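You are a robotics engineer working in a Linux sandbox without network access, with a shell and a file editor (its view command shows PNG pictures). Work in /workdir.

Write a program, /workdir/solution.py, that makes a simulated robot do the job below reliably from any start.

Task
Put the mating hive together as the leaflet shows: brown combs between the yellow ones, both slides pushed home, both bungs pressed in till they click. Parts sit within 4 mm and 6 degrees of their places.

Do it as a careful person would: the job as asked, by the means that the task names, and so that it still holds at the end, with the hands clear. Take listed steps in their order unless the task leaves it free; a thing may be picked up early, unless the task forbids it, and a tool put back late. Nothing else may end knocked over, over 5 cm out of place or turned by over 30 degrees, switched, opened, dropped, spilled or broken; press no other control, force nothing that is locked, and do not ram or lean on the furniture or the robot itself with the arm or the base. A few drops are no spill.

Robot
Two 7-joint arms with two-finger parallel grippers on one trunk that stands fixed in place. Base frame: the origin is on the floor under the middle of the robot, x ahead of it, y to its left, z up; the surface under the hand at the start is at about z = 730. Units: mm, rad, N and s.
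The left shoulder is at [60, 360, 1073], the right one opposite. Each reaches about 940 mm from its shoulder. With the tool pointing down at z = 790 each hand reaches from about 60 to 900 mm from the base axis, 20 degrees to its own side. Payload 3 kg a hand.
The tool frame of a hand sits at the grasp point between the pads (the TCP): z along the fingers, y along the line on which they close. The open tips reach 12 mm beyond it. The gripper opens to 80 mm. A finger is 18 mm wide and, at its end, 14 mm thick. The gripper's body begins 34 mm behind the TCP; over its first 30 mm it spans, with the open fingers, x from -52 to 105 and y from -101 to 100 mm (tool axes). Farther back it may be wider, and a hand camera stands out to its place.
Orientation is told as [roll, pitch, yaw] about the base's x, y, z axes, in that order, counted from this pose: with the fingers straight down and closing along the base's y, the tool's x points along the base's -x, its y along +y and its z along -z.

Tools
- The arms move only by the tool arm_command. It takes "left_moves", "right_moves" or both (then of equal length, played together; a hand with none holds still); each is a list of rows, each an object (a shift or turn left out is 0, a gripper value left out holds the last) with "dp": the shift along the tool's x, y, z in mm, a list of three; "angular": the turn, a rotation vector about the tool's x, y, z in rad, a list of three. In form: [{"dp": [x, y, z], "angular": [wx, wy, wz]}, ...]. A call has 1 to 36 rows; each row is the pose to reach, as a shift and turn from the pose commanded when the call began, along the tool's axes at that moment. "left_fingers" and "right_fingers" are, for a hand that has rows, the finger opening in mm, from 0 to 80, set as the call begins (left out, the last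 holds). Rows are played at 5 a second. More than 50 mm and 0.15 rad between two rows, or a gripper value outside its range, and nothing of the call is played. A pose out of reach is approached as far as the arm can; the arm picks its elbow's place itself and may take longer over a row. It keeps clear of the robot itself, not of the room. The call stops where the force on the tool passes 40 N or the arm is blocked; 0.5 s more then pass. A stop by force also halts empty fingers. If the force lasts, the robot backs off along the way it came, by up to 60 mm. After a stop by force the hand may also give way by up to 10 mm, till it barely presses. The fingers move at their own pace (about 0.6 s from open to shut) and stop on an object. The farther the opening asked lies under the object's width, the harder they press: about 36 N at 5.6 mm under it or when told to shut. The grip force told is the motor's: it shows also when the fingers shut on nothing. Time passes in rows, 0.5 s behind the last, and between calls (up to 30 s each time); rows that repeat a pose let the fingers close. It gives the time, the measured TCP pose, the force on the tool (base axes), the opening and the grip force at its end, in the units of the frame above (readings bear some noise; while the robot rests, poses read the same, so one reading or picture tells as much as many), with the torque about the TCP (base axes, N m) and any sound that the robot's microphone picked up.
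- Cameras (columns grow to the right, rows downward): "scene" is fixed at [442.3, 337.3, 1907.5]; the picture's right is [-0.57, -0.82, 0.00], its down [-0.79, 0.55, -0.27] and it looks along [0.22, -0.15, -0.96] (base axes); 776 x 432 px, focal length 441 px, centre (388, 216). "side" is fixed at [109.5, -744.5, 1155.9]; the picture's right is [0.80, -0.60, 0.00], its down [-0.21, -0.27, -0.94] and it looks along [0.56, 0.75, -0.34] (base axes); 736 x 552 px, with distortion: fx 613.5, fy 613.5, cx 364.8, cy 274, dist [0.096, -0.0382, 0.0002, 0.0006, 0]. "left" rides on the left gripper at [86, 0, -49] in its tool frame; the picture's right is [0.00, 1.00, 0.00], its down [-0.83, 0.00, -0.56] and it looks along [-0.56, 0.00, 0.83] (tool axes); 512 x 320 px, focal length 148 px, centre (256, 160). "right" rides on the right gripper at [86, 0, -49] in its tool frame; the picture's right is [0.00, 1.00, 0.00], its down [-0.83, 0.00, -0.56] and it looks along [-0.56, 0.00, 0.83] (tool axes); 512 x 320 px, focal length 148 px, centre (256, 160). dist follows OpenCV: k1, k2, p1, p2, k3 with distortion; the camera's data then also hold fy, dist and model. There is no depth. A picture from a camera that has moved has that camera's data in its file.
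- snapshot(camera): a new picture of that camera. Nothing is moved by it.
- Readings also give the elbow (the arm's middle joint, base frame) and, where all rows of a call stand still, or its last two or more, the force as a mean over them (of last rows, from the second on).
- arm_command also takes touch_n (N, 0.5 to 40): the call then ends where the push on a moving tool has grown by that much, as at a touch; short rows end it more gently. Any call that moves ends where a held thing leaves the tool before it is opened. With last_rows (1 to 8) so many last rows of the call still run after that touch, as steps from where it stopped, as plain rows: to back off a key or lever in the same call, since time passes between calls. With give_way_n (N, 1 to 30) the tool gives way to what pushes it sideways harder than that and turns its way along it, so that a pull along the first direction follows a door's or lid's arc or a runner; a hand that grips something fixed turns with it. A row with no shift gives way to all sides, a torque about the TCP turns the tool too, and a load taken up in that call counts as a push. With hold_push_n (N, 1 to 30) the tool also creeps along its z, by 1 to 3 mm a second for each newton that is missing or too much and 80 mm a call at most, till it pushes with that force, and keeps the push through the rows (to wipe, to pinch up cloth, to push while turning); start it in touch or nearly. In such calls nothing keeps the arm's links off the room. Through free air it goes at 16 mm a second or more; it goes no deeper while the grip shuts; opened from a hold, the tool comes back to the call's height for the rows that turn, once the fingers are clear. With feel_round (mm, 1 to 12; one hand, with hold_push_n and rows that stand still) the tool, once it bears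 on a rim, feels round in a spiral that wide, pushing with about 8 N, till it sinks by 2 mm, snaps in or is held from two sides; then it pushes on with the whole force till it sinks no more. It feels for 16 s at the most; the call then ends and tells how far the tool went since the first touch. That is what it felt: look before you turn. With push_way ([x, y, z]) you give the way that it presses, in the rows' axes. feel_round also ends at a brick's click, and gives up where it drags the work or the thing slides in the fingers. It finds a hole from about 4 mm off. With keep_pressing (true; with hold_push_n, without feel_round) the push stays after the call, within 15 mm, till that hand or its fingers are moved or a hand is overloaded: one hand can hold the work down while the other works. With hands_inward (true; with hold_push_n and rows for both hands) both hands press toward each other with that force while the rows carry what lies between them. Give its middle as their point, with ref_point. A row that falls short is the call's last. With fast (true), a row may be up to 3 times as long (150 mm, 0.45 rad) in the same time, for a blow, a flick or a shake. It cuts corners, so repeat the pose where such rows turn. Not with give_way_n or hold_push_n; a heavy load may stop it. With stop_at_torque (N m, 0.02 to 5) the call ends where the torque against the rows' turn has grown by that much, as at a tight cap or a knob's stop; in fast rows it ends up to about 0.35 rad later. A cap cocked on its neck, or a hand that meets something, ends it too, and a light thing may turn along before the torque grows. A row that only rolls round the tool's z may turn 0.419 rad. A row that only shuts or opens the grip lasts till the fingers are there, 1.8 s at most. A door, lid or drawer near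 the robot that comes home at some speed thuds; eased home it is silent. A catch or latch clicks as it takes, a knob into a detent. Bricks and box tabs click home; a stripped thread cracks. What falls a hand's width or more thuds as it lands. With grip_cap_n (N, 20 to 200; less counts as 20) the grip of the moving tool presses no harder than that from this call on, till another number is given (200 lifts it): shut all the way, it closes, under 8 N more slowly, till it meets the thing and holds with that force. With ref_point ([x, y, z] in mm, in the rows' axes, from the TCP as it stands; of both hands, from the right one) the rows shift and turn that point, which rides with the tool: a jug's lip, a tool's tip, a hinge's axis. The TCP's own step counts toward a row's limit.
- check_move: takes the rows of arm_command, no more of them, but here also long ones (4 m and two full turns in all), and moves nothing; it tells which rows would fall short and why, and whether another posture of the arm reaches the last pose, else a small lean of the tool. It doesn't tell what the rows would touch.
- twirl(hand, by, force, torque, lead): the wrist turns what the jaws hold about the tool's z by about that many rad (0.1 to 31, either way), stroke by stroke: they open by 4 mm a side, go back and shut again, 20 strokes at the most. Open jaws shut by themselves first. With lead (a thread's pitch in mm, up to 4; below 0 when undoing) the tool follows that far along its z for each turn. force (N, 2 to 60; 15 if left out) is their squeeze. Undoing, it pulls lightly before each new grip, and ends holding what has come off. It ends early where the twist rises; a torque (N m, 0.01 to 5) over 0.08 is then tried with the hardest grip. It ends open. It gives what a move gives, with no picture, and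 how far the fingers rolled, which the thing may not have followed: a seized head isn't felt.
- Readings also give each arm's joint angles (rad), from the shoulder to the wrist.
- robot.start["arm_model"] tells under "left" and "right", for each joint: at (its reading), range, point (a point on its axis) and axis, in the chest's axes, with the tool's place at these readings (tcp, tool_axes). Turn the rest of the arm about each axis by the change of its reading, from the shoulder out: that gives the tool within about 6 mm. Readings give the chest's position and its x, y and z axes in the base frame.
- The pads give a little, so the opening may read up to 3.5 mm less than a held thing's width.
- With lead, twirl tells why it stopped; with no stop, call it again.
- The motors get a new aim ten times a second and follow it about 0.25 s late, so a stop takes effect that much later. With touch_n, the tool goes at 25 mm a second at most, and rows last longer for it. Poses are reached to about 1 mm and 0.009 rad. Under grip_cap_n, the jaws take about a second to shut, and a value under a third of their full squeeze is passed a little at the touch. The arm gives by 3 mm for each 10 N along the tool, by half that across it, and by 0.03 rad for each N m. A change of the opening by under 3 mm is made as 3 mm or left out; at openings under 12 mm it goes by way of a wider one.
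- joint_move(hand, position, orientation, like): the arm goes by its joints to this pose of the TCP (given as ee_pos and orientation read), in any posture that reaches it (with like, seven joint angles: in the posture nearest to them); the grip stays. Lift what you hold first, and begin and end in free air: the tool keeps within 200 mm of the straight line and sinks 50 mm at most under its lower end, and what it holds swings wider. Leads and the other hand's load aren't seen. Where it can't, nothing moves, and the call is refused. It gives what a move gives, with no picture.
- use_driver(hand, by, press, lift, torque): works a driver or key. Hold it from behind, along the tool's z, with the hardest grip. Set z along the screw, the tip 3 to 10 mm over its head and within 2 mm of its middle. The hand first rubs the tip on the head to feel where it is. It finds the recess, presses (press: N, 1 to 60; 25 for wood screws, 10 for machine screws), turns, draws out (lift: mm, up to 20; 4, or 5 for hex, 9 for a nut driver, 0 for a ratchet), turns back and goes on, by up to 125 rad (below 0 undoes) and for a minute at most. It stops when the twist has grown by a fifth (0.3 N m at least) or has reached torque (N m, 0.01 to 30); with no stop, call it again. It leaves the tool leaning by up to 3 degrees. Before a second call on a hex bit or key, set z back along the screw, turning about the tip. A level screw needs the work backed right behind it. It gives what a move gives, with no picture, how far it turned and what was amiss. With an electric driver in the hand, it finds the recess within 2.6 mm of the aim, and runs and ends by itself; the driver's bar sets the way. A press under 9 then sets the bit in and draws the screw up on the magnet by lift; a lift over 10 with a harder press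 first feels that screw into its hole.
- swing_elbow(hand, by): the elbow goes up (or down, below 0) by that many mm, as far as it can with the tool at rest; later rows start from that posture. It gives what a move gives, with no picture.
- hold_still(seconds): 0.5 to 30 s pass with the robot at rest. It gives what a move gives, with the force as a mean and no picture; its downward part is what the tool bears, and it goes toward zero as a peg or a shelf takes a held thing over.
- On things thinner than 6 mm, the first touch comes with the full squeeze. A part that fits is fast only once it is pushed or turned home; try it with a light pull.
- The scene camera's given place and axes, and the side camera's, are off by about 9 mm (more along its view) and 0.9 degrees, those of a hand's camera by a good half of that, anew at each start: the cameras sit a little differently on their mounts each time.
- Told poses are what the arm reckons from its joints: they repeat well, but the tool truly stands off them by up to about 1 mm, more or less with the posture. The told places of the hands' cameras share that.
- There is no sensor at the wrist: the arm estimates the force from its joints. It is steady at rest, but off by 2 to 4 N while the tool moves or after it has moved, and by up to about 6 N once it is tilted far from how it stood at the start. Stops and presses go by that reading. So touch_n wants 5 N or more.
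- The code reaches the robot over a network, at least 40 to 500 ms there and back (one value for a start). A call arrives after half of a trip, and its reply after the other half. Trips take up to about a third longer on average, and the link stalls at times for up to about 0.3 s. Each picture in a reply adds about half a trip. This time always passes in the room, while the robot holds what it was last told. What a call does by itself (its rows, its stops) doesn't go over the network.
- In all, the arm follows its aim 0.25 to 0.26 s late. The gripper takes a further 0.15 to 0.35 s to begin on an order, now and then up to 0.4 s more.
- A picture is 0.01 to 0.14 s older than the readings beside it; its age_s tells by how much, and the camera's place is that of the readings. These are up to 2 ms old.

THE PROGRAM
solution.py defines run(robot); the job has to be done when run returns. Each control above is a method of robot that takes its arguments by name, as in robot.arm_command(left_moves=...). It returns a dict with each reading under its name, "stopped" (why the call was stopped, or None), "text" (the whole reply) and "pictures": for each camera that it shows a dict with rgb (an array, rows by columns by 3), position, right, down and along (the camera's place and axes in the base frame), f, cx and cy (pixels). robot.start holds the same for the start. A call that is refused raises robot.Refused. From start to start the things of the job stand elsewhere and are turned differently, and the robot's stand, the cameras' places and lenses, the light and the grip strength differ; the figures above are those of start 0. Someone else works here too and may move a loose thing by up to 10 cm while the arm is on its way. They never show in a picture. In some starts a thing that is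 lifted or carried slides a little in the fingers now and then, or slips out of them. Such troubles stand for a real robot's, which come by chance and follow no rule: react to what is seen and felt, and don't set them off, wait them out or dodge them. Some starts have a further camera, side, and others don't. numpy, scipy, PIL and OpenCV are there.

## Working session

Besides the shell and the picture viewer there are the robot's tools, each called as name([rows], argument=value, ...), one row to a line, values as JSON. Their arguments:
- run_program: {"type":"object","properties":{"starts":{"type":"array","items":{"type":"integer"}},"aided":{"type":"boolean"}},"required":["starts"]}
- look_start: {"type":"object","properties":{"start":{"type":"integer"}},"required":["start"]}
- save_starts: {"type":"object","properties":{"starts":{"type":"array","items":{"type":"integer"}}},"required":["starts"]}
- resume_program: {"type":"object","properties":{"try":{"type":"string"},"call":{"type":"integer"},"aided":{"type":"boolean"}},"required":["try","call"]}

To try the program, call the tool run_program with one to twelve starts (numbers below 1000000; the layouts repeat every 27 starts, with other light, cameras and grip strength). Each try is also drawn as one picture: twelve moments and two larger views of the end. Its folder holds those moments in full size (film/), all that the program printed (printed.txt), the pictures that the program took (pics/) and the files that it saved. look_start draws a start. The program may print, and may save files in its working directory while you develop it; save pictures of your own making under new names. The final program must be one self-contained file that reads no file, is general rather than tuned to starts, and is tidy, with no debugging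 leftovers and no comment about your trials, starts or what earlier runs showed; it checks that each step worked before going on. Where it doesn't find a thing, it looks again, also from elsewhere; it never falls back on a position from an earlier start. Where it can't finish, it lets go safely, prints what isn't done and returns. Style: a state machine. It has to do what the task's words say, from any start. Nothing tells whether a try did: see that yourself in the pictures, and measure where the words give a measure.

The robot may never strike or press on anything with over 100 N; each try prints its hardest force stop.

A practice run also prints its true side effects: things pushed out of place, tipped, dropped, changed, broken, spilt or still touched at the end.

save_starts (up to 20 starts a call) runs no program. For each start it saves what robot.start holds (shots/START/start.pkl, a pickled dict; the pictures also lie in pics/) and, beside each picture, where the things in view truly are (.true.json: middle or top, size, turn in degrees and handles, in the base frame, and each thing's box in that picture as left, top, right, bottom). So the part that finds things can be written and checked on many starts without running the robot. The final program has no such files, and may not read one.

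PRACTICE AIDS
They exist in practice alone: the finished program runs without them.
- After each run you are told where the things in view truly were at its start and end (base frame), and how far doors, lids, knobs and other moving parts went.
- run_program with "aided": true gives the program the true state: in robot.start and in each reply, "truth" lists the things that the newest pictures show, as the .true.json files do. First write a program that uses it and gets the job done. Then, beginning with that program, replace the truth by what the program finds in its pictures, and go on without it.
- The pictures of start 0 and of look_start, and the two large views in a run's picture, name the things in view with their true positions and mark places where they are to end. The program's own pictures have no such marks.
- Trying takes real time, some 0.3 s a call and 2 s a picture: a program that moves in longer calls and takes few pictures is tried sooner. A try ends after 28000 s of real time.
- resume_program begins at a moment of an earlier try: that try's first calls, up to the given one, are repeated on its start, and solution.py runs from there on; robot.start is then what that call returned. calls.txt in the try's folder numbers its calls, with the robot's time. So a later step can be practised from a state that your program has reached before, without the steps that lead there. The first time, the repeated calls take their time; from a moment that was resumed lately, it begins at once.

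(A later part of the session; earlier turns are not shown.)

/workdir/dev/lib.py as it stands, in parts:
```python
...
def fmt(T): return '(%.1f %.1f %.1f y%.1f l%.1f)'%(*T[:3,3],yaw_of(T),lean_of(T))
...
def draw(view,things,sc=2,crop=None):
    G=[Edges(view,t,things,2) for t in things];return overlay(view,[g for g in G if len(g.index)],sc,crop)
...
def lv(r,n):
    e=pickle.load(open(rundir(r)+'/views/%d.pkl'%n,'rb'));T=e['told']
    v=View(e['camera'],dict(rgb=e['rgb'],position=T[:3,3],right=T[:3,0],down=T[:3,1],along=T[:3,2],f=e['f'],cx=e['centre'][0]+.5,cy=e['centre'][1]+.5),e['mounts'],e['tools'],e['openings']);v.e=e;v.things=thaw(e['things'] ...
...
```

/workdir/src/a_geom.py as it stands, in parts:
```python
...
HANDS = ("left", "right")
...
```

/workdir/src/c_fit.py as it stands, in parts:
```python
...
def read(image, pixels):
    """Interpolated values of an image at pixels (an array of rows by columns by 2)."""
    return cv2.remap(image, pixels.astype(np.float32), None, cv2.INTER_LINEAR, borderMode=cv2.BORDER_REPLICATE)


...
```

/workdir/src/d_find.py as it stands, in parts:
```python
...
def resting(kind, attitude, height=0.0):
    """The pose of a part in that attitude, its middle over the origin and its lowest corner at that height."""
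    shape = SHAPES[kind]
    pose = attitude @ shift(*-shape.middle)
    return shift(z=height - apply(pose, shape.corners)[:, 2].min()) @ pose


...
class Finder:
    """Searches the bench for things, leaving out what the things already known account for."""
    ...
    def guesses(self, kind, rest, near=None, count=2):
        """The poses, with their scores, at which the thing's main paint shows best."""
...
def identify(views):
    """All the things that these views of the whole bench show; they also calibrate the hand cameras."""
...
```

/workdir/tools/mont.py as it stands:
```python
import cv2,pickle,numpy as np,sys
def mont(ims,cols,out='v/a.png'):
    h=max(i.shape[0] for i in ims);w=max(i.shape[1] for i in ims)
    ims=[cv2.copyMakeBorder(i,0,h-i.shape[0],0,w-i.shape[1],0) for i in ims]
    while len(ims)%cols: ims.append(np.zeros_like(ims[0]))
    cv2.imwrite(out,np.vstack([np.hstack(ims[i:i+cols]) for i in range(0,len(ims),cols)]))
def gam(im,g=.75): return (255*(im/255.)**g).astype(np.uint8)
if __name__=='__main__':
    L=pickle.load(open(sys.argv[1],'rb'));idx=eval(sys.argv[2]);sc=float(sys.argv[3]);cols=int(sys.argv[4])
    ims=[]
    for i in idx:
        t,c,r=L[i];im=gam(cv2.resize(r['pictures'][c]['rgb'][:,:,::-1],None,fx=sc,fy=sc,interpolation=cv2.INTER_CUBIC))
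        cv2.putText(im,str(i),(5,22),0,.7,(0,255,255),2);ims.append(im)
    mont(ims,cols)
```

```bash
cd /workdir; cat src/f_plan.py | head -420
```

```text
# ------------------------------------------------------------------ planning

@dataclass(eq=False)
class Grip:
    """The tool's pose in a thing's frame, the thing's width there, and how wide the fingers come to it.

    A canted grip takes a plate at a slant, and the jaws turn the plate in line as it is lifted."""
    pose: np.ndarray
    width: float
    opening: float
    cost: float
    cant: float = 0.0

    @cached_property
    def taking(self):
        return self.pose @ turn("x", self.cant)

    @cached_property
    def corners(self):
        """The corners of the open hand, in the thing's frame."""
        return np.vstack([apply(pose, shape.corners) for shape, pose in hand_bodies(self.pose, self.opening)])


Transfer = namedtuple("Transfer", "thing hand grip place track", defaults=[None])
Pull = namedtuple("Pull", "thing hand point press way")
Push = namedtuple("Push", "thing hand poke")
FLIPS = (np.eye(4), HALF_TURN)
HOVER = 70.0
SAG = 8.0  # Room under a carried thing for it to slide into.
TIPS = {"gate": -76, "bung": 17}  # How far out of an attitude of rest a part can be let go, to tip into it.
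SLOT_WAYS = {"rack": ((108, 0), [(9, 2)]), "block": ((30, 0), [(20, 14)])}


class Place:
    """Where a thing is to go: a pose on a host (or on the bench), and the way in as shifts from it.

    A plain number stands for a shift outward.  The catches are the stretches on which the thing could snag.
    A thing that is let go leaning tips into the settled pose."""

    def __init__(self, host, pose, way=(10, 0), catches=(), outward=UP, settled=None):
        self.host, self.pose, self.catches = host, pose, catches
        self.settled = pose if settled is None else settled
        self.outward = np.array(outward, float)
        self.way = [self.outward * offset if np.isscalar(offset) else np.array(offset, float) for offset in way]

    def at(self, offset=(0, 0, 0)):
        return (self.host.pose if self.host else np.eye(4)) @ shift(*offset) @ self.pose

    def miss(self, pose):
        """How far out of this place a thing at that pose is, and how far to the side of the way in."""
        offset = (self.host.pose[:3, :3].T if self.host else np.eye(3)) @ (pose - self.at())[:3, 3]
        return offset @ self.outward, offset - offset @ self.outward * self.outward


def present_place(thing):
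    """The place in which a thing stands, for putting it back."""
    if not thing.host:
        return Place(None, thing.pose)
    return Place(thing.host, inverse(thing.host.pose) @ thing.pose, *SLOT_WAYS[thing.host.kind])


def pinch(x, y, tip, yaw, tilt):
    """The tool pose that has the fingers' lowest corner at that height."""
    angle = np.radians(tilt)
    return tool_pose(x, y, tip + 12.6 * np.cos(angle) + 9.5 * abs(np.sin(angle)), yaw, tilt)


def poking(point, way, tool):
    """The pose, turned like tool, at which shut fingertips that come that way touch the point."""
    edge = apply(tool, [9.5 * np.clip(10 * tool[:3, 0] @ way, -1, 1), 0, 12])
    return shift(*(point - edge)) @ tool


def fan(x, y, tip, yaw, width, opening, tilts=(0, 10, 20, 30), cost=0.0):
    """Grips from above, with the hand tilted either way."""
    return [Grip(pinch(x, y, tip, yaw + side, way * tilt), width, opening, cost + 0.5 * (tilt / 30) ** 2)
            for tilt in tilts for way in (1, -1)[:1 + (tilt > 0)] for side in (0, 180)]


def slanted(x, z, lean, width, opening, cost=0.0, turned=np.eye(4)):
    """The two grips that close along y, with the hand leaning by that angle."""
    return [Grip(turned @ tool_pose(x, 0, z, 0, lean) @ flip, width, opening, cost) for flip in FLIPS]


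def round_rim(half, height, width, opening, inset=8, sides=30):
    """Grips on the two faces of a plate, all round its rim."""
    grips = []
    for y, z in set(itertools.product((-1, 0, 1), repeat=2)) - {(0, 0)}:
        depth, spread = (inset, 60) if y and z else (inset - 4, sides)
        anchor = shift(0, y * (half - depth), height / 2 + z * (height / 2 - depth)) @ turn("x", np.degrees(np.arctan2(-y, z)))
        for lean in range(-spread, spread + 1, 15):
            grips += slanted(0, 0, lean, width, opening, abs(lean) / 100, anchor @ turn("z", 90))
    return grips


def canted(grips, *angles):
    return [replace(grip, cost=grip.cost + angle / 30, cant=way * angle) for grip in grips for angle in angles for way in (-1, 1)]


def by_lugs():
    """Grips on a lug of a frame that lies flat."""
    return [grip for end in (-1, 1) for face in (-1, 1) for lean, out, up in ((20, 64.5, 7.6), (30, 65.5, 8.2), (40, 66.2, 8.3))
            for grip in slanted(0, 0, end * lean, 10, 26, lean / 60,
                                shift(face * up, end * out, 87) @ turn("y", 90 * face) @ turn("z", -90))]


GRIPS = {
    "body": [grip for y in (-62, 62) for x in (-88, -45, 0, 36, 90) for grip in fan(x, y, 88, 0, 14, 36, (0, 15), abs(x) / 200)],
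    "floor": [Grip(tool_pose(0, -24.5, 17, 90, tilt), 22.6, 45, (tilt - 22) / 20) for tilt in (22, 27)]
    + fan(0, -20.5, 4, 90, 22.6, 45, (0,), 1.0),
    "gate": [grip for lean in (5, 15, 25, 35, 45, 55, 70, 90, 110)
             for grip in slanted(-18.5, 70 if lean < 30 else 67, lean, 15.2, 34, 0.5 * ((lean - 25) / 30) ** 2)]
    + [replace(grip, pose=turn("y", -90) @ grip.pose) for grip in fan(65.5, 0, 3.5, 90, 17, 34, (0, 12, 24, 34), 2)],
    "grid": fan(0, 0, 82, 90, 3.8, 24),
    "feeder": fan(0, 0, 78, 0, 8, 30, (0, 8, 16, 24)),
    "comb": fan(0, 0, 77, 90, 16, 28, (0, 10, 20, 28, 35)) + fan(0, 0, 83, 90, 16, 22.5, cost=1.0),
    "foundation": fan(0, 0, 85.5, 90, 16, 28, (0, 10, 20, 28, 35)) + fan(0, 0, 85.5, 90, 16, 22.5, cost=1.0),
    "crown": fan(0, 0, 11.5, 0, 14.6, 40) + fan(0, 0, 11.5, 90, 54, 78, cost=0.2),
    "bung": [grip for yaw in range(0, 180, 30) for grip in fan(0, 0, 10.5, yaw, 33.6, 56, (0, 15, 28))],
    "roof": fan(0, 0, 70, 0, 17.6, 42, (0, 10, 20, 30)),
}
# For a part that has fallen over: further grips, and the attitudes in which it can rest halfway to upright.
RESCUES = {
    "gate": ([grip for x, z, opening in ((0, 58, 76), (0, 64, 68), (5, 28, 70)) for lean in range(-132, 130, 12)
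              for grip in slanted(x, z, lean, 59.6, opening, (76 - opening) / 20)]
             + [replace(grip, cost=grip.cost + 1) for grip in round_rim(29.8, 74, 4, 26)], [turn("y", GATE_RESTS[1])]),
    "grid": (round_rim(54, 104, 3.8, 26, 10), [turn("x", 90), turn("x", -90), turn("x", 180)]),
    "feeder": (round_rim(51, 98.4, 46.2, 68, 12) + [grip for way in (-1, 1) for lean in (36, 42, 50)
                                                    for grip in slanted(way * 3, 92, way * lean, 8, 28)],
               [turn("x", 90), turn("x", -90)]),
    "bung": ([grip for yaw in range(0, 360, 30) for lean in (42, 48, 62, 75, 90, 105, 120, 133)
              for grip in slanted(0, 0, lean, 33.6, 56, 0, shift(z=16 if lean < 90 else 7) @ turn("z", yaw)
                                  @ turn("y", -lean) @ shift(z=3) @ turn("y", lean))]
             + [grip for yaw in range(0, 180, 15) for grip in fan(0, 0, 13, yaw, 33.6, 44, (0, 20), 1.0)], [turn("y", 90)]),
    **dict.fromkeys(FRAMES, (round_rim(50, 92, 15.4, 32) + by_lugs() + fan(0, 0, 87.5, 90, 16, 26, cost=1.0),
                             [turn("x", 82.4), turn("x", -82.4)])),
}
CANTED = {"grid": canted(round_rim(54, 104, 3.8, 32, 11, 45), 20, 32, 44),
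          "feeder": canted(round_rim(51, 98.4, 46.2, 78, 11, 45), 20, 28),
          **dict.fromkeys(FRAMES, canted(round_rim(50, 92, 15.4, 46, 11, 45), 20, 30, 40))}
# Where shut fingertips can push a part home, in the axes of its host and from its origin, and at what cost.
POKES = {"floor": [(poking(np.array([x, y, z]), np.array([0, 1, 0]), tool_pose(0, 0, 0, 90 + yaw, tilt) @ flip),
                    abs(x) / 50 + abs(yaw) / 40 + abs(tilt - 28) / 30)
                   for x, y, z in ((0, -30.7, 11), (-50, -7.3, 9), (50, -7.3, 9))
                   for yaw in (0, -20, 20) for tilt in (16, 28, 36) for flip in FLIPS],
         "bung": [(poking(22.4 * UP, -UP, tool_pose(0, 0, 0, yaw, tilt)), abs(tilt) / 40)
                  for yaw in range(0, 360, 30) for tilt in (0, -15, 15, -28, 28)]}


def gap(one, pose, other, other_pose, limit):
    """The distance between two shapes, or the limit if they are farther apart."""
    relative = inverse(other_pose) @ pose
    if np.linalg.norm(apply(relative, one.middle) - other.middle) > one.radius + other.radius + limit:
        return limit
    least = limit
    for source, target, T in ((one, other, relative), (other, one, inverse(relative))):
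        points = apply(T, source.shell)
        points = points[((points > target.low - limit - 4) & (points < target.high + limit + 4)).all(1)]
        if not len(points):
            break
        least = min(least, target.distance(points).min())
    return least


def shape_clear(shape, pose, things, margin):
    return all(gap(shape, pose, thing.shape, thing.pose, margin) >= margin for thing in things)


def bench_clear(shape, pose, margin):
    if apply(pose, shape.corners)[:, 2].min() > TABLE + margin:
        return True
    x, _, z = apply(pose, np.vstack([shape.corners, shape.shell])).T
    return not ((z < TABLE + margin) & (x > Planner.edge - margin - 4)).any()


def hand_clear(hand, tool, opening, things, margin=0.5):
    """Whether the fingers keep that margin from the bench and the things, and the arm a wider one."""
    for shape, pose in hand_bodies(tool, opening):
        room = margin if shape is FINGER else margin + 2.5
        if not (bench_clear(shape, pose, room) and shape_clear(shape, pose, things, room)):
            return False
    centres, radii = Posture(hand, tool).balls()
    return all((thing.shape.distance(apply(inverse(thing.pose), centres)) > radii + margin).all()
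               for thing in things if apply(thing.pose, thing.shape.corners)[:, 2].max() > (centres[:, 2] - radii).min())


def effort(hand, *tools):
    """The worst strain in these poses; infinite if the arm can't take one of them."""
    worst = 0.0
    for tool in tools:
        posture = tool[2, 2] < -0.3 and Posture(hand, tool)
        if not (posture and posture.feasible):
            return np.inf
        worst = max(worst, posture.strain)
    return worst


def winding(hand, start, end):
    """By how many degrees the wrist turns between two poses."""
    return abs(Posture(hand, end).twist - Posture(hand, start).twist)


def above(tool, height):
    """The pose from which a hand comes down to this one; a tilted hand goes the last bit along its fingers."""
    steep = tool[2, 2] > -0.75 or abs(tool[2, 1]) > 0.15
    return shift(z=height) @ tool @ shift(z=-20 if steep else -7 * (tool[2, 2] > -0.97))


def shaft_clear(hand, tool, opening, things):
    """Whether a hand can come down to this pose."""
    shaft = [tool] + [above(tool, z) for z in (2, 10, 20, 40, HOVER, 110)]
    return all(hand_clear(hand, pose, opening, things) for pose in shaft)


def letting_go(thing, grip, place):
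    """The opening at which a hand lets go."""
    return grip.width + 4 if thing.kind in FRAMES and place.host else grip.opening


def family(thing, things):
    """A thing with all that it carries."""
    return [thing] + [member for guest in things if guest.host is thing for member in family(guest, things)]


def without(things, *unwanted):
    return [thing for thing in things if thing not in unwanted]


class Planner:
    """Finds ways to move one thing, with all that it carries, among the others."""

    edge = -np.inf  # The x of the bench's near edge, as the survey has found it.

    def __init__(self, thing, things, fallen=False, pose=None):
        grips, attitudes = RESCUES[thing.kind] if fallen else ([], [])
        self.thing, self.grips, self.tip = thing, GRIPS[thing.kind] + grips, TIPS.get(thing.kind, 0) * fallen
        self.attitudes = attitudes + [turn("y", GATE_RESTS[0] if thing.kind == "gate" else 0)]
        self.pose, self.things, self.members = thing.pose if pose is None else pose, things, family(thing, things)
        self.others, self.canted = without(things, *self.members), CANTED.get(thing.kind, []) * (fallen and not thing.host)

    def copies(self, pose):
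        """The thing and its guests as they would stand with the thing at that pose."""
        moved, copies = pose @ inverse(self.thing.pose), {}
        for member in self.members:
            copies[member] = Thing(member.kind, moved @ member.pose, host=copies.get(member.host))
        return list(copies.values())

    def options(self, poses, among=None):
        """The hands and grips whose arm can hold the thing in all these poses, easiest first."""
        if among is None:
            among = [(1.5 * self.thing.failed_grips.count((hand, grip)), hand, grip) for hand in HANDS for grip in self.grips]
        lowest = min(poses, key=lambda pose: pose[2, 3])[2]
        rated = [(max(cost, grip.cost + effort(hand, *(pose @ grip.pose for pose in poses))), hand, grip)
                 for cost, hand, grip in among if (grip.corners @ lowest[:3]).min() + lowest[3] > TABLE]
        return sorted((option for option in rated if option[0] < np.inf), key=lambda option: option[0])

    def takes(self, pose, among=None):
        return self.options([pose, shift(z=HOVER) @ pose], among)

    @cached_property
    def holds(self):
        """The hands and grips whose arm can reach the thing where it is."""
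        tools = [(grip, self.pose @ grip.taking) for grip in self.canted]
        rated = [(grip.cost + effort(hand, tool, above(tool, HOVER)) + 1.5 * self.thing.failed_grips.count((hand, grip)), hand, grip)
                 for grip, tool in tools for hand in HANDS if tool[2, 2] < -0.3]
        return self.takes(self.pose) + [option for option in rated if option[0] < np.inf]

    def puts(self, place, among=None):
        return self.options([place.at(offset) for offset in place.way], among)

    def can_take(self, hand, grip, pose):
        return shaft_clear(hand, pose @ grip.taking, grip.opening, self.others + self.copies(pose))

    def can_put(self, hand, grip, place):
        end = place.at(place.way[-1])
        shares = () if place.settled is place.pose else (0.2, 0.4, 0.6)
        falling = [Thing(self.thing.kind, between(place.pose, place.settled, share)) for share in shares]
        if self.thing.kind == "gate" and place.host and place.host.kind == "body" and (grip.pose @ CAMERA)[0, 3] > 0:
            return False  # The wall would hide the gate from the hand's camera.
        return (shaft_clear(hand, end @ grip.pose, letting_go(self.thing, grip, place), self.others + self.copies(end) + falling)
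                and all(hand_clear(hand, place.at(offset) @ grip.pose, grip.width, self.others) for offset in place.way))

    def way_free(self, place):
        """Whether the thing itself has room on its way in."""
        hive = place.host and (place.host.host or place.host)
        strangers = without(self.others, *family(hive, self.others)) if hive else self.others
        return all(shape_clear(member.shape, member.pose, strangers, 3 if place.host else 14)
                   for offset in place.way for member in self.copies(place.at(offset)))

    def beginnings(self):
        """The hands and grips that can take the thing from where it is."""
        return (option for option in self.holds if self.can_take(*option[1:], self.pose))

    def endings(self, places):
        """The hands and grips that can put the thing in one of these places."""
        found, options = set(), [(*option, place) for place in filter(self.way_free, places) for option in self.puts(place)]
        for cost, hand, grip, place in sorted(options, key=lambda option: option[0]):
            if (hand, grip) not in found and self.can_put(hand, grip, place):
                found.add((hand, grip))
                yield cost, hand, grip

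    def direct(self, places):
        """The easiest transfer with one grip to any of these places, or None."""
        can_take = lru_cache(None)(partial(self.can_take, pose=self.pose))
        options = [(cost + winding(hand, self.pose @ grip.pose, place.at() @ grip.pose) / 300, hand, grip, place)
                   for place in places if self.way_free(place) for cost, hand, grip in self.puts(place, self.holds)]
        for _, hand, grip, place in sorted(options, key=lambda option: option[0]):
            if can_take(hand, grip) and self.can_put(hand, grip, place):
                return Transfer(self.thing, hand, grip, place)
        return None

    def spots(self):
        """Groups of places in which the thing could be set down, the handiest first."""
        rests = [resting(self.thing.kind, attitude) for attitude in self.attitudes]
        if self.thing.kind == "grid":
            return ([Place(block, slot @ flip @ rest, *SLOT_WAYS["block"]) for rest in rests for flip in FLIPS]
                    for block in self.others if block.kind == "block" for slot in BLOCK_SLOTS)
        spots = sorted(itertools.product(range(590, 760, 30), range(-320, 321, 40)),
                       key=lambda spot: np.hypot(3 * (spot[0] - 600), spot[1]))
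        rests = [turn("z", yaw) @ rest for rest in rests for yaw in range(0, 360, 30)]
        return ([Place(None, on_table(x, y, 0) @ rest) for rest in rests
                 if x + apply(rest, self.thing.shape.corners)[:, 0].min() > self.edge + 30] for x, y in spots[:60])

    def arrivals(self, place):
        """A place of rest, and if there is one, the place from which the thing tips into it."""
        if not self.tip or place.pose[2, 0] > 0.5:
            return [place]
        tip, corners = turn("y", self.tip), self.thing.shape.corners
        pivot = corners[apply(place.pose @ tip, corners)[:, 2].argmin()]
        return [place, Place(None, place.pose @ about(pivot, tip), settled=place.pose)]

    def rests(self, places, beginnings=None):
        """Free places, in reach of one of these beginnings, from which one grip takes the thing to one of these places."""
        endings = list(self.endings(places[:24]))
        for group in self.spots() if endings else ():
            rated = []
            for place in group:
                in_reach = beginnings is None or any(self.puts(arrival, beginnings) for arrival in self.arrivals(place))
                if in_reach and (place.host or self.way_free(place)):
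                    options = (cost for cost, *option in self.takes(place.at(), endings)[:12] if self.can_take(*option, place.at()))
                    rated.append((next(options, np.inf), place))
            yield from (place for cost, place in sorted(rated, key=lambda pair: pair[0]) if cost < 1.8)

    def relay(self, places):
        """A transfer to a place from which the thing can be taken on, or None."""
        beginnings = list(self.beginnings())
        rests = itertools.islice(self.rests(places, beginnings), 60 if beginnings else 0)
        for place in itertools.chain.from_iterable(map(self.arrivals, rests)):
            for _, hand, grip in self.puts(place, beginnings)[:6]:
                if self.can_put(hand, grip, place):
                    return Transfer(self.thing, hand, grip, place)
        return None

    def push(self, place):
        """The easiest way to push the thing home in that place, or None."""
        seat = place.host.pose @ shift(*place.pose[:3, 3])
        start = shift(*(max(place.miss(self.thing.pose)[0], 0) + 9) * place.host.pose[:3, :3] @ place.outward) @ seat
        rated = [(cost + effort(hand, seat @ poke, above(start @ poke, 45)), hand, poke)
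                 for hand in HANDS for poke, cost in POKES[self.thing.kind]]
        for cost, hand, poke in sorted(rated, key=lambda option: option[0]):
            if (cost < np.inf and shaft_clear(hand, start @ poke, 0, self.others + [self.thing])
                    and hand_clear(hand, seat @ poke, 0, self.others)):
                return Push(self.thing, hand, inverse(place.host.pose) @ seat @ poke)
        return None

    def find(self, places):
        """The next move that brings the thing toward one of these places, or None."""
        if self.thing.kind == "roof":
            return self.direct(places) or self.relay(places) or Slider(self.thing, self.things).draw_in(places)
        return self.direct(places) or self.relay(places) or self.recover(self.pose, self.stages(places))

    def stages(self, places):
        """For a fallen thing, lists of places: from those of each, one grip takes it to those of the one before."""
        stages = [places]
        if self.thing.kind in RESCUES:
            rescuer = Planner(self.thing, self.things, True)
            stages.append([place for rest in itertools.islice(self.rests(places), 36) for place in rescuer.arrivals(rest)])
            while self.thing.kind == "grid" and len(stages) < 4:
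                stages.append(list(rescuer.rests(stages[-1])))
        return stages

    def recover(self, pose, stages):
        """A transfer by one of the further grips from that pose to as early a stage as can be, or None."""
        if len(stages) < 2 or not stages[1]:
            return None
        rescuer = Planner(self.thing, self.things, True, pose)
        if self.thing.kind == "grid":
            return next(filter(None, map(rescuer.direct, stages)), None)
        return rescuer.direct(stages[1]) or rescuer.relay(stages[1])

    def slide(self, places):
        return Slider(self.thing, self.things).fetch(places)

    def make_room(self, places, attempt):
        """A transfer that takes a loose neighbour out of the way, if that attempt then succeeds, or None."""
        things, middle = self.things, self.thing.middle
        for other in sorted(self.others, key=lambda other: np.linalg.norm(other.middle - middle))[:5]:
            built_in = other.host and other.host.kind in ("body", "crown")
            if other.kind in PARTS and not built_in:
                mover = Planner(other, things)
                move = mover.direct([place for group in mover.spots() for place in group[::2]
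                                     if np.linalg.norm(place.at()[:3, 3] - middle) > 130 + other.shape.radius][:120])
                if move and attempt(Planner(self.thing, without(things, other) + mover.copies(move.place.at())), places):
                    return move
        return None


class Lanes:
    """The ways on which an outline can be slid among other things, over a grid of stands: x, y and yaw."""

    def __init__(self, here, outline, others, *axes):
        grid = np.stack(np.meshgrid(*axes, indexing="ij"), -1)
        self.here, self.nodes, self.room = here, grid.reshape(-1, 3), self._room(grid, outline, others)
        toll = 1 + (np.maximum(24 - self.room, 0) / 6) ** 3 + np.maximum(self.nodes[:, 0] - 890, 0) / 15
        index, links = np.arange(len(self.nodes)).reshape(grid.shape[:3]), []
        for step in list(itertools.product((-1, 0, 1), repeat=3))[:13]:
            a, b = index.ravel(), np.roll(index, step, (0, 1, 2)).ravel()
            near = (abs(self.nodes[a, :2] - self.nodes[b, :2]) <= 10.1).all(1) & (abs(step[2]) < len(axes[2]))
```

```bash
cd /workdir; sed -n 420,700p src/f_plan.py
```

```text
            near = (abs(self.nodes[a, :2] - self.nodes[b, :2]) <= 10.1).all(1) & (abs(step[2]) < len(axes[2]))
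            links.append(np.c_[a, b, np.linalg.norm(step) * (toll[a] + toll[b]) / 2][near])
        a, b, length = np.vstack(links).T
        start = np.argmin(np.hypot(*(self.nodes[:, :2] - here[:2]).T) + abs(wrap(self.nodes[:, 2] - here[2])))
        graph = csr_matrix((length, (a.astype(int), b.astype(int))), shape=(len(toll), len(toll)))
        self.cost, self.previous = dijkstra(graph, False, start, return_predecessors=True)

    @staticmethod
    def _room(grid, outline, others):
        """For each stand, the distance between the outline and the nearest other thing."""
        def cells(points):
            return np.clip((points[..., :2] - (400, -800)) / 2, 0, 799).round().astype(np.int32)

        free = np.ones((800, 800), np.uint8)
        for thing in others:
            cv2.fillConvexPoly(free, cv2.convexHull(cells(apply(thing.pose, thing.shape.corners))), 0)
        distance = 2 * (cv2.distanceTransform(free, cv2.DIST_L2, 5) - cv2.distanceTransform(1 - free, cv2.DIST_L2, 5))
        room = np.zeros(grid.shape[:3])
        for k, yaw in enumerate(grid[0, 0, :, 2]):
            where = cells(grid[:, :, k, None, :2] + apply(turn("z", yaw), outline)[:, :2])
            room[:, :, k] = distance[where[..., 1], where[..., 0]].min(-1)
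        return room.ravel()

    def trail(self, node):
        """The nodes from the start to that one."""
        nodes = [node]
        while self.previous[nodes[-1]] >= 0:
            nodes.append(self.previous[nodes[-1]])
        return nodes[::-1]

    def path(self, node):
        stands = np.vstack([self.here, self.nodes[self.trail(node)[1:] or [node]]])
        stands[:, 2] = np.unwrap(stands[:, 2], period=360)
        for _ in range(3):
            stands[1:-1] = (stands[:-2] + stands[1:-1] + stands[2:]) / 3
        return [on_table(*stand) for stand in stands]


def towed(thing, point, way):
    """The poses through which a thing slides when that point of it is moved along the way; a heavy one swings round."""
    poses, count = [thing.pose], int(np.linalg.norm(way) / 18) + 1
    for k in range(count):
        pivot = point + way * k / count
        arm = (pivot - apply(poses[-1], thing.shape.middle)) * [1, 1, 0] * (thing.kind == "roof")
        angle = np.cross(arm, way / count)[2] / (arm @ arm + 0.6 * thing.shape.radius ** 2)
        poses.append(shift(*way / count) @ about(pivot, turn("z", np.degrees(angle))) @ poses[-1])
    return poses


class Slider(Planner):
    """Finds ways to press on a thing that can't be gripped where it lies, and to slide it to where it can."""

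    def top(self, offset):
        """The point on top of the thing, over that offset from its middle."""
        sky = apply(self.pose, self.thing.shape.middle + offset) + 300 * UP
        return sky - self.thing.shape.cast(apply(inverse(self.pose), sky), -self.pose[2:3, :3])[0][0] * UP

    def is_free(self, poses, margin):
        """Whether the thing keeps that margin on the way, or gets no nearer to those that it is close to."""
        for other in self.others:
            gaps = [gap(self.thing.shape, pose, other.shape, other.pose, margin) for pose in poses]
            if min(gaps) < gaps[0] - 1.5:
                return False
        return True

    def press(self, point, way):
        """The easiest way to go that way with shut fingertips on that point, or None."""
        presses = [pinch(*point + 10 * UP, yaw, tilt) for yaw in range(0, 360, 15) for tilt in (0, 12, -12, 24, -24, 36, -36, 45)]
        rated = [(effort(hand, press, shift(z=HOVER) @ press, shift(*way) @ press) + 1 + press[2, 2], hand, press)
                 for hand in HANDS for press in presses]
        for cost, hand, press in sorted(rated, key=lambda option: option[0])[:90]:
            tools = (shift(*way * share - 10 * UP) @ press for share in np.linspace(0, 1, int(np.linalg.norm(way) / 18) + 2))
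            if (cost < 1.5 and shaft_clear(hand, press, 0, self.others + self.members)
                    and all(hand_clear(hand, tool, 0, self.others) for tool in tools)):
                return Pull(self.thing, hand, point, press, way)
        return None

    def draw_in(self, places):
        """A slide along its ridge that brings the roof within reach of a grip, else as near as it can, or None."""
        ways = [(length / 20 + abs(along) / 60, self.top([along, 0, 0]), apply(turn("z", heading), [length, 0, 0]))
                for along in (0, -70, 70, -120, 120) for heading in range(105, 256, 25) for length in range(20, 161, 20)]
        nearest, best = self.thing.middle[0] - 25, None
        for _, point, way in sorted(ways, key=lambda way: way[0]) if any(self.endings(places)) and not self.thing.host else ():
            *_, end = poses = towed(self.thing, point, way)
            pull = shape_clear(self.thing.shape, end, self.others, 12) and self.is_free(poses, 12) and self.press(point, way)
            if pull and all(Planner(self.thing, self.things, pose=shift(x=x) @ end).direct(places) for x in (0, 15)):
                return pull
            if pull and end[0, 3] < nearest:
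                nearest, best = end[0, 3], pull
        return best

    def fetch(self, places):
        """The first leg of a slide that brings a fallen part to where it can be set up again, or None."""
        thing, stages = self.thing, self.stages(places)
        point = self.top([0, 0, 41 * (thing.kind in FRAMES)])  # A frame is pressed on its top bar.
        if thing.host or thing.kind == "bung" or not (stages[1:] and stages[1] and TABLE < point[2] < TABLE + 75):
            return None
        here, flat = thing.middle * [1, 1, 0], laid_flat(thing, self.pose)
        lanes = Lanes(here, apply(flat, thing.shape.edge_points) - here, self.others,
                      self.edge + 24 + np.arange(0, 400, 10), np.arange(-600, 601, 10), [0])
        row, column = (lanes.nodes[:, :2] - lanes.nodes[0, :2]).round().T
        spaced = (row % 30 == 0) & (column % 30 == 0) & (lanes.room > 10) & (np.linalg.norm(lanes.nodes - here, axis=1) > 15)
        goals = [node for node in np.argsort(lanes.cost) if spaced[node]
                 and (np.minimum(np.maximum.accumulate(rooms := lanes.room[lanes.trail(node)]), 3) < rooms + 2).all()]
        inland = [node for node in goals if row[node] > 30 and thing.kind != "grid"]
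        for goal in inland[:8] + [node for node in goals if row[node] == 0][:10] + inland[8:80:4]:
            if all(self.recover(shift(*lanes.nodes[goal] - here + (x, 0, 0)) @ flat, stages) for x in (0, 4)):
                ways = [pose[:3, 3] * [1, 1, 0] - here for pose in lanes.path(goal)[:1:-1]]
                legs = (self.press(point, way) for way in ways[::2] if self.is_free(towed(thing, point, way), 4))
                if pull := next(filter(None, legs), None):
                    return pull
        return None


def route(hand, start, end, opening, things, load=None):
    """A path up from start, across and down to end that is clear, for a load (in the tool's frame) too."""
    def free(tool):
        sagged = load and shift(z=-SAG) @ tool @ load.pose
        return ((load is None or shape_clear(load.shape, sagged, things, 8) and bench_clear(load.shape, sagged, 5))
                and Posture(hand, tool).stretch < FULL_STRETCH + 2 and hand_clear(hand, tool, opening, things, 8))

    level = max(start[2, 3], end[2, 3])
    for rise in range(0, 260, 20):
        ends = [within_reach(hand, shift(z=level + rise - pose[2, 3]) @ pose) for pose in (start, end)]
        line = [ends[0]] + sweep(hand, *ends)
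        for bulge in (0, 45, 90)[:1 + 2 * (len(line) > 6)]:
            path = [shift(x=-bulge * np.sin(np.pi * k / (len(line) - 1))) @ tool for k, tool in enumerate(line)]
            if all(free(path[k]) for k in np.argsort(np.arange(len(path)) * 0.618 % 1)):
                return path + [end]
    return None


def awkwardness(x, y, yaw, step):
    """How badly the body stands for that step.  The slides need room in front of it, the rest wants it near."""
    depth = x - (815 if step.kind in ("floor", "gate") else 730)
    return (depth / 45) ** 2 + ((y + 15) / 60) ** 2 + (wrap(yaw + 90) / 20) ** 2


class Stands(Lanes):
    """Where on the bench the body can be slid to, and by which way."""

    def __init__(self, body, things):
        self.body, self.planner = body, Planner(body, things)
        outline = np.vstack([apply(member.pose, member.shape.edge_points[::3]) for member in self.planner.copies(np.eye(4))])
        outline = outline[(outline[:, 2] < 20) & ((abs(outline[:, :2]) > (135, 68)).any(1))]
        super().__init__(np.r_[body.pose[:2, 3], yaw_of(body.pose)], outline, self.planner.others,
                         np.arange(700, 1001, 10), np.arange(-260, 201, 10), np.arange(-180, 180, 5))
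        self.allowed = (self.room > 9) & (self.cost > 0) & (abs(self.nodes[:, 2] + 90) <= 20)

    def carries(self, part):
        """Whether a part has fallen onto the body."""
        return part not in self.planner.members and (abs(apply(inverse(self.body.pose), part.middle)[:2]) < (136, 69)).all()

    def suits(self, node, step, part, direct):
        """Whether the step can be done with the body there, or a little off that stand."""
        for slack in ((3, 0, 0), (-3, 3, 0), (-3, -3, 0)):
            copies = self.planner.copies(on_table(*self.nodes[node] + slack))
            things = self.planner.others + copies
            if any(copy.kind == "floor" and not Planner(copy, things).push(leaflet()[0].places(copies[0])[0]) for copy in copies):
                return False
            mover, places = Planner(part, things), step.places(next(copy for copy in copies if copy.kind == step.host))
            if part not in self.planner.members and not (mover.direct(places) if direct else mover.find(places)):
                return False
        return True

    def better(self, step, part, gain=-np.inf):
        """The first drag toward a stand that suits the step and is by that gain less awkward, or None."""
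        rating = awkwardness(*self.nodes.T, step)
        goals = np.flatnonzero(self.allowed & (rating < awkwardness(*self.here, step) - gain) & (not self.carries(part)))
        goals = goals[np.argsort((rating + self.cost / 40 + np.maximum(20 - self.room, 0) / 10)[goals])]
        goal = next(itertools.chain((node for node in goals[:900] if self.suits(node, step, part, True)),
                                    (node for node in goals[:900:23] if self.suits(node, step, part, False))), None)
        return None if goal is None else self._drag(self.path(goal))

    def aside(self, step, part):
        """The first drag toward a stand that leaves a fallen part more room and still serves the step, or None."""
        distance, present = (np.hypot(*(stands[..., :2] - part.middle[:2]).T) for stands in (self.nodes, self.here))
        goals = np.flatnonzero(self.allowed & (distance > present + 40) & (present < 300) & (not self.carries(part)))
        for goal in goals[np.argsort((self.cost / 8 - distance)[goals])][:1500:15]:
            copies = self.planner.copies(on_table(*self.nodes[goal]))
            places = step.places(next(copy for copy in copies if copy.kind == step.host))
            if any(Planner(part, self.planner.others + copies).endings(places[:4])) and (drag := self._drag(self.path(goal))):
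                return drag
        return None

    def _drag(self, path):
        """The grip that takes the body farthest along the path."""
        planner, rated = self.planner, []
        for _, hand, grip in planner.takes(path[0]):
            strains = list(itertools.takewhile(lambda strain: strain < 1.3, (effort(hand, pose @ grip.pose) for pose in path)))
            if len(strains) > 1:
                rated.append((grip.cost + max(strains) - len(strains) - 3 * (len(strains) == len(path)), len(strains), hand, grip))
        for _, count, hand, grip in sorted(rated, key=lambda option: option[0]):
            if (planner.can_take(hand, grip, path[0]) and planner.can_take(hand, grip, path[count - 1])
                    and all(hand_clear(hand, pose @ grip.pose, grip.width, planner.others, 5) for pose in path[:count:2])):
                return Transfer(self.body, hand, grip, Place(None, path[count - 1]), path[1:count])
        return None


# ---------------------------------------------------------------- the leaflet

class Step:
    """One part's place in the hive, and how far the work on it has come."""

    def __init__(self, name, kind, seat, way, *catches, host="body", outward=UP):
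        self.name, self.kind, self.seat, self.way, self.catches = name, kind, seat, way, catches
        self.host, self.outward = host, outward
        self.thing, self.done, self.clicked = None, False, False
        self.plans = self.pushes = self.setbacks = 0

    def places(self, host):
        turns = {"floor": (0,), "gate": (0,), "bung": range(0, 360, 30)}.get(self.kind, (0, 180))
        return [Place(host, self.seat @ turn("z", angle), self.way, self.catches, self.outward) for angle in turns]

    def place(self):
        """The place that the step's part is nearest to."""
        return min(self.places(self.thing.host), key=lambda place: apart(place.at(), self.thing.pose)[1])

    def misses(self):
        """How far the part is out of its place, to the side of it, and turned from it."""
        if not (self.thing and self.thing.host and self.thing.host.kind == self.host):
            return np.inf, np.inf, np.inf
        place, pose = self.place(), self.thing.pose
        out, aside = place.miss(pose)
        return out, np.linalg.norm(aside), lean_of(pose) if self.kind == "bung" else apart(place.at(), pose)[1]

    def claim(self, thing, host):
        """Takes a dropped part as this step's if it has fallen into the step's place."""
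        misses = [(np.linalg.norm(place.miss(thing.pose)[1]), abs(place.miss(thing.pose)[0]), apart(place.at(), thing.pose)[1])
                  for place in self.places(host)]
        if thing.kind == self.kind and any(aside < 5 and out < 9 and angle < 16 for aside, out, angle in misses):
            self.thing, thing.host, thing.rests = thing, host, False
            self.done = self.seated()

    def entered(self):
        """Whether the part only wants a push."""
        out, aside, angle = self.misses()
        return self.kind in POKES and out < self.catches[-1][0] + 3 and aside < 5 and angle < 12

    def accept(self):
        """Notes the step as done.  All but the crown board is held in place more exactly than it can be measured."""
        self.done = True
        if self.kind != "crown":
            self.thing.pose = self.place().at()

    def seated(self, slack=0.0):
        """Whether the part is in its place; a bung must have clicked, or be right down after the hardest pushes."""
        out, aside, angle = self.misses()
        if self.kind == "bung":
            return (self.clicked or self.pushes > 2 and out < 1.2) and max(abs(out), aside) < 5
        return (-4 < out - slack < (1.8 if self.kind == "floor" else 3.0) and angle < 5.5
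                and aside - slack < {"crown": 2.2, "grid": 5.0}.get(self.kind, 3.3))


def leaflet():
    return ([Step("floor slide", "floor", shift(0, -69, 8.7), [(0, -134, 25), 134, 70, 14], (128, 119), outward=(0, -1, 0)),
             Step("entrance slide", "gate", shift(-139, 0, 16.5), [(-10, 0, 66), 62, 0], (53, 47)),
             Step("queen grid", "grid", shift(GROOVE, 0, 17), [120, 0], (94, 87)),
             Step("feeder", "feeder", shift(95.5, 0, 17), [120, 0], (108, 90))]
            + [Step(f"brown comb {k}", "comb", shift(NOTCHES[k], 0, 29), [108, 0], (14, 2)) for k in (2, 1, 3)]
            + [Step("yellow frame by the grid", "foundation", shift(NOTCHES[4], 0, 29), [108, 7.5], (14, 8)),
               Step("yellow frame by the entrance", "foundation", shift(NOTCHES[0], 0, 29), [108, 11.5], (14, 12)),
               Step("crown board", "crown", shift(0, 0, 125), [20, 0], (3, 2))]
            + [Step(f"bung {k + 1}", "bung", shift(x, 0, 0), [22, 0], (7, 5), host="crown") for k, x in enumerate(HOLES)]
            + [Step("roof", "roof", shift(0, 0, 111.5), [52, 0], (22, 17), (14, 9))])
```

```bash
cd /workdir; cat > /tmp/r1.py <<'E'
exec(open('/workdir/dev/lib.py').read())
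r='044_start227'
V=[lv(r,n) for n in (4,6,8,10,12,15,17,19,21,23)];m={c:np.eye(4) for c in HANDS+('scene',)}
for v in V:v.mounts=m
t0=time.time()
th=identify(V)
print(time.time()-t0)
for t in th: print(t.kind,fmt(t.pose),'m%.2f w%.2f p%.2f'%(t.match,t.weakest,t.paint))
F=Finder(V,[t for t in th if t.kind in ("roof", "body", "floor", "crown")])
for g in ('foundation','comb'):
    for s,p in F.guesses(g,resting(g,np.eye(4),18),None,6): print(g,'%.2f'%s,fmt(p))
ims=[draw(v,[t for t in th if t.kind in('rack','comb','foundation')],2) for v in V[:4]]
cv2.imwrite('/tmp/a.png',np.vstack([np.hstack(ims[:2]),np.hstack(ims[2:])]))
E
OMP_NUM_THREADS=1 python /tmp/r1.py
```

```text
23.688830137252808
roof (930.2 -300.2 730.0 y-168.6 l0.0) m0.77 w0.75 p0.82
body (852.5 40.4 730.0 y-78.7 l0.0) m0.71 w0.68 p0.71
floor (601.6 51.7 730.0 y-91.8 l0.0) m0.79 w0.72 p0.83
crown (816.0 385.7 730.0 y-98.1 l0.0) m0.82 w0.73 p0.81
comb (636.6 353.7 748.0 y168.8 l0.0) m0.00 w0.00 p0.00
comb (597.4 361.5 748.0 y168.8 l0.0) m0.00 w0.00 p0.00
comb (518.9 377.0 748.0 y168.8 l0.0) m0.00 w0.00 p0.00
foundation (675.8 346.0 748.0 y168.8 l0.0) m0.00 w0.00 p0.00
foundation (558.1 369.2 748.0 y168.8 l0.0) m0.00 w0.00 p0.00
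rack (596.4 361.4 730.0 y169.8 l0.0) m0.39 w0.32 p0.50
block (661.9 -188.5 730.0 y-91.1 l0.0) m0.79 w0.74 p0.50
leaflet (928.9 477.1 729.0 y-91.6 l0.0) m0.63 w0.44 p0.76
grid (660.6 -213.2 735.2 y-90.9 l1.7) m0.83 w0.73 p0.52
gate (649.9 -116.1 732.0 y78.7 l90.0) m0.74 w0.64 p0.83
feeder (652.6 -298.9 730.0 y98.0 l0.0) m0.79 w0.77 p0.63
bung (713.6 -368.5 730.0 y0.1 l0.0) m0.74 w0.56 p0.50
bung (626.9 -427.7 730.0 y-0.0 l0.0) m0.72 w0.54 p0.50
foundation 0.57 (688.0 352.0 748.0 y171.8 l0.0)
foundation 0.57 (688.0 352.0 748.0 y-8.2 l0.0)
foundation 0.55 (680.0 316.0 748.0 y171.8 l0.0)
foundation 0.55 (680.0 316.0 748.0 y-8.2 l0.0)
foundation 0.51 (616.0 288.0 748.0 y-98.2 l0.0)
foundation 0.51 (616.0 288.0 748.0 y81.8 l0.0)
comb 0.60 (452.0 444.0 748.0 y0.0 l0.0)
comb 0.59 (452.0 444.0 748.0 y-180.0 l0.0)
comb 0.58 (448.0 -388.0 748.0 y0.0 l0.0)
comb 0.57 (452.0 396.0 748.0 y0.0 l0.0)
comb 0.57 (452.0 388.0 748.0 y-180.0 l0.0)
comb 0.57 (448.0 -468.0 748.0 y0.0 l0.0)
```

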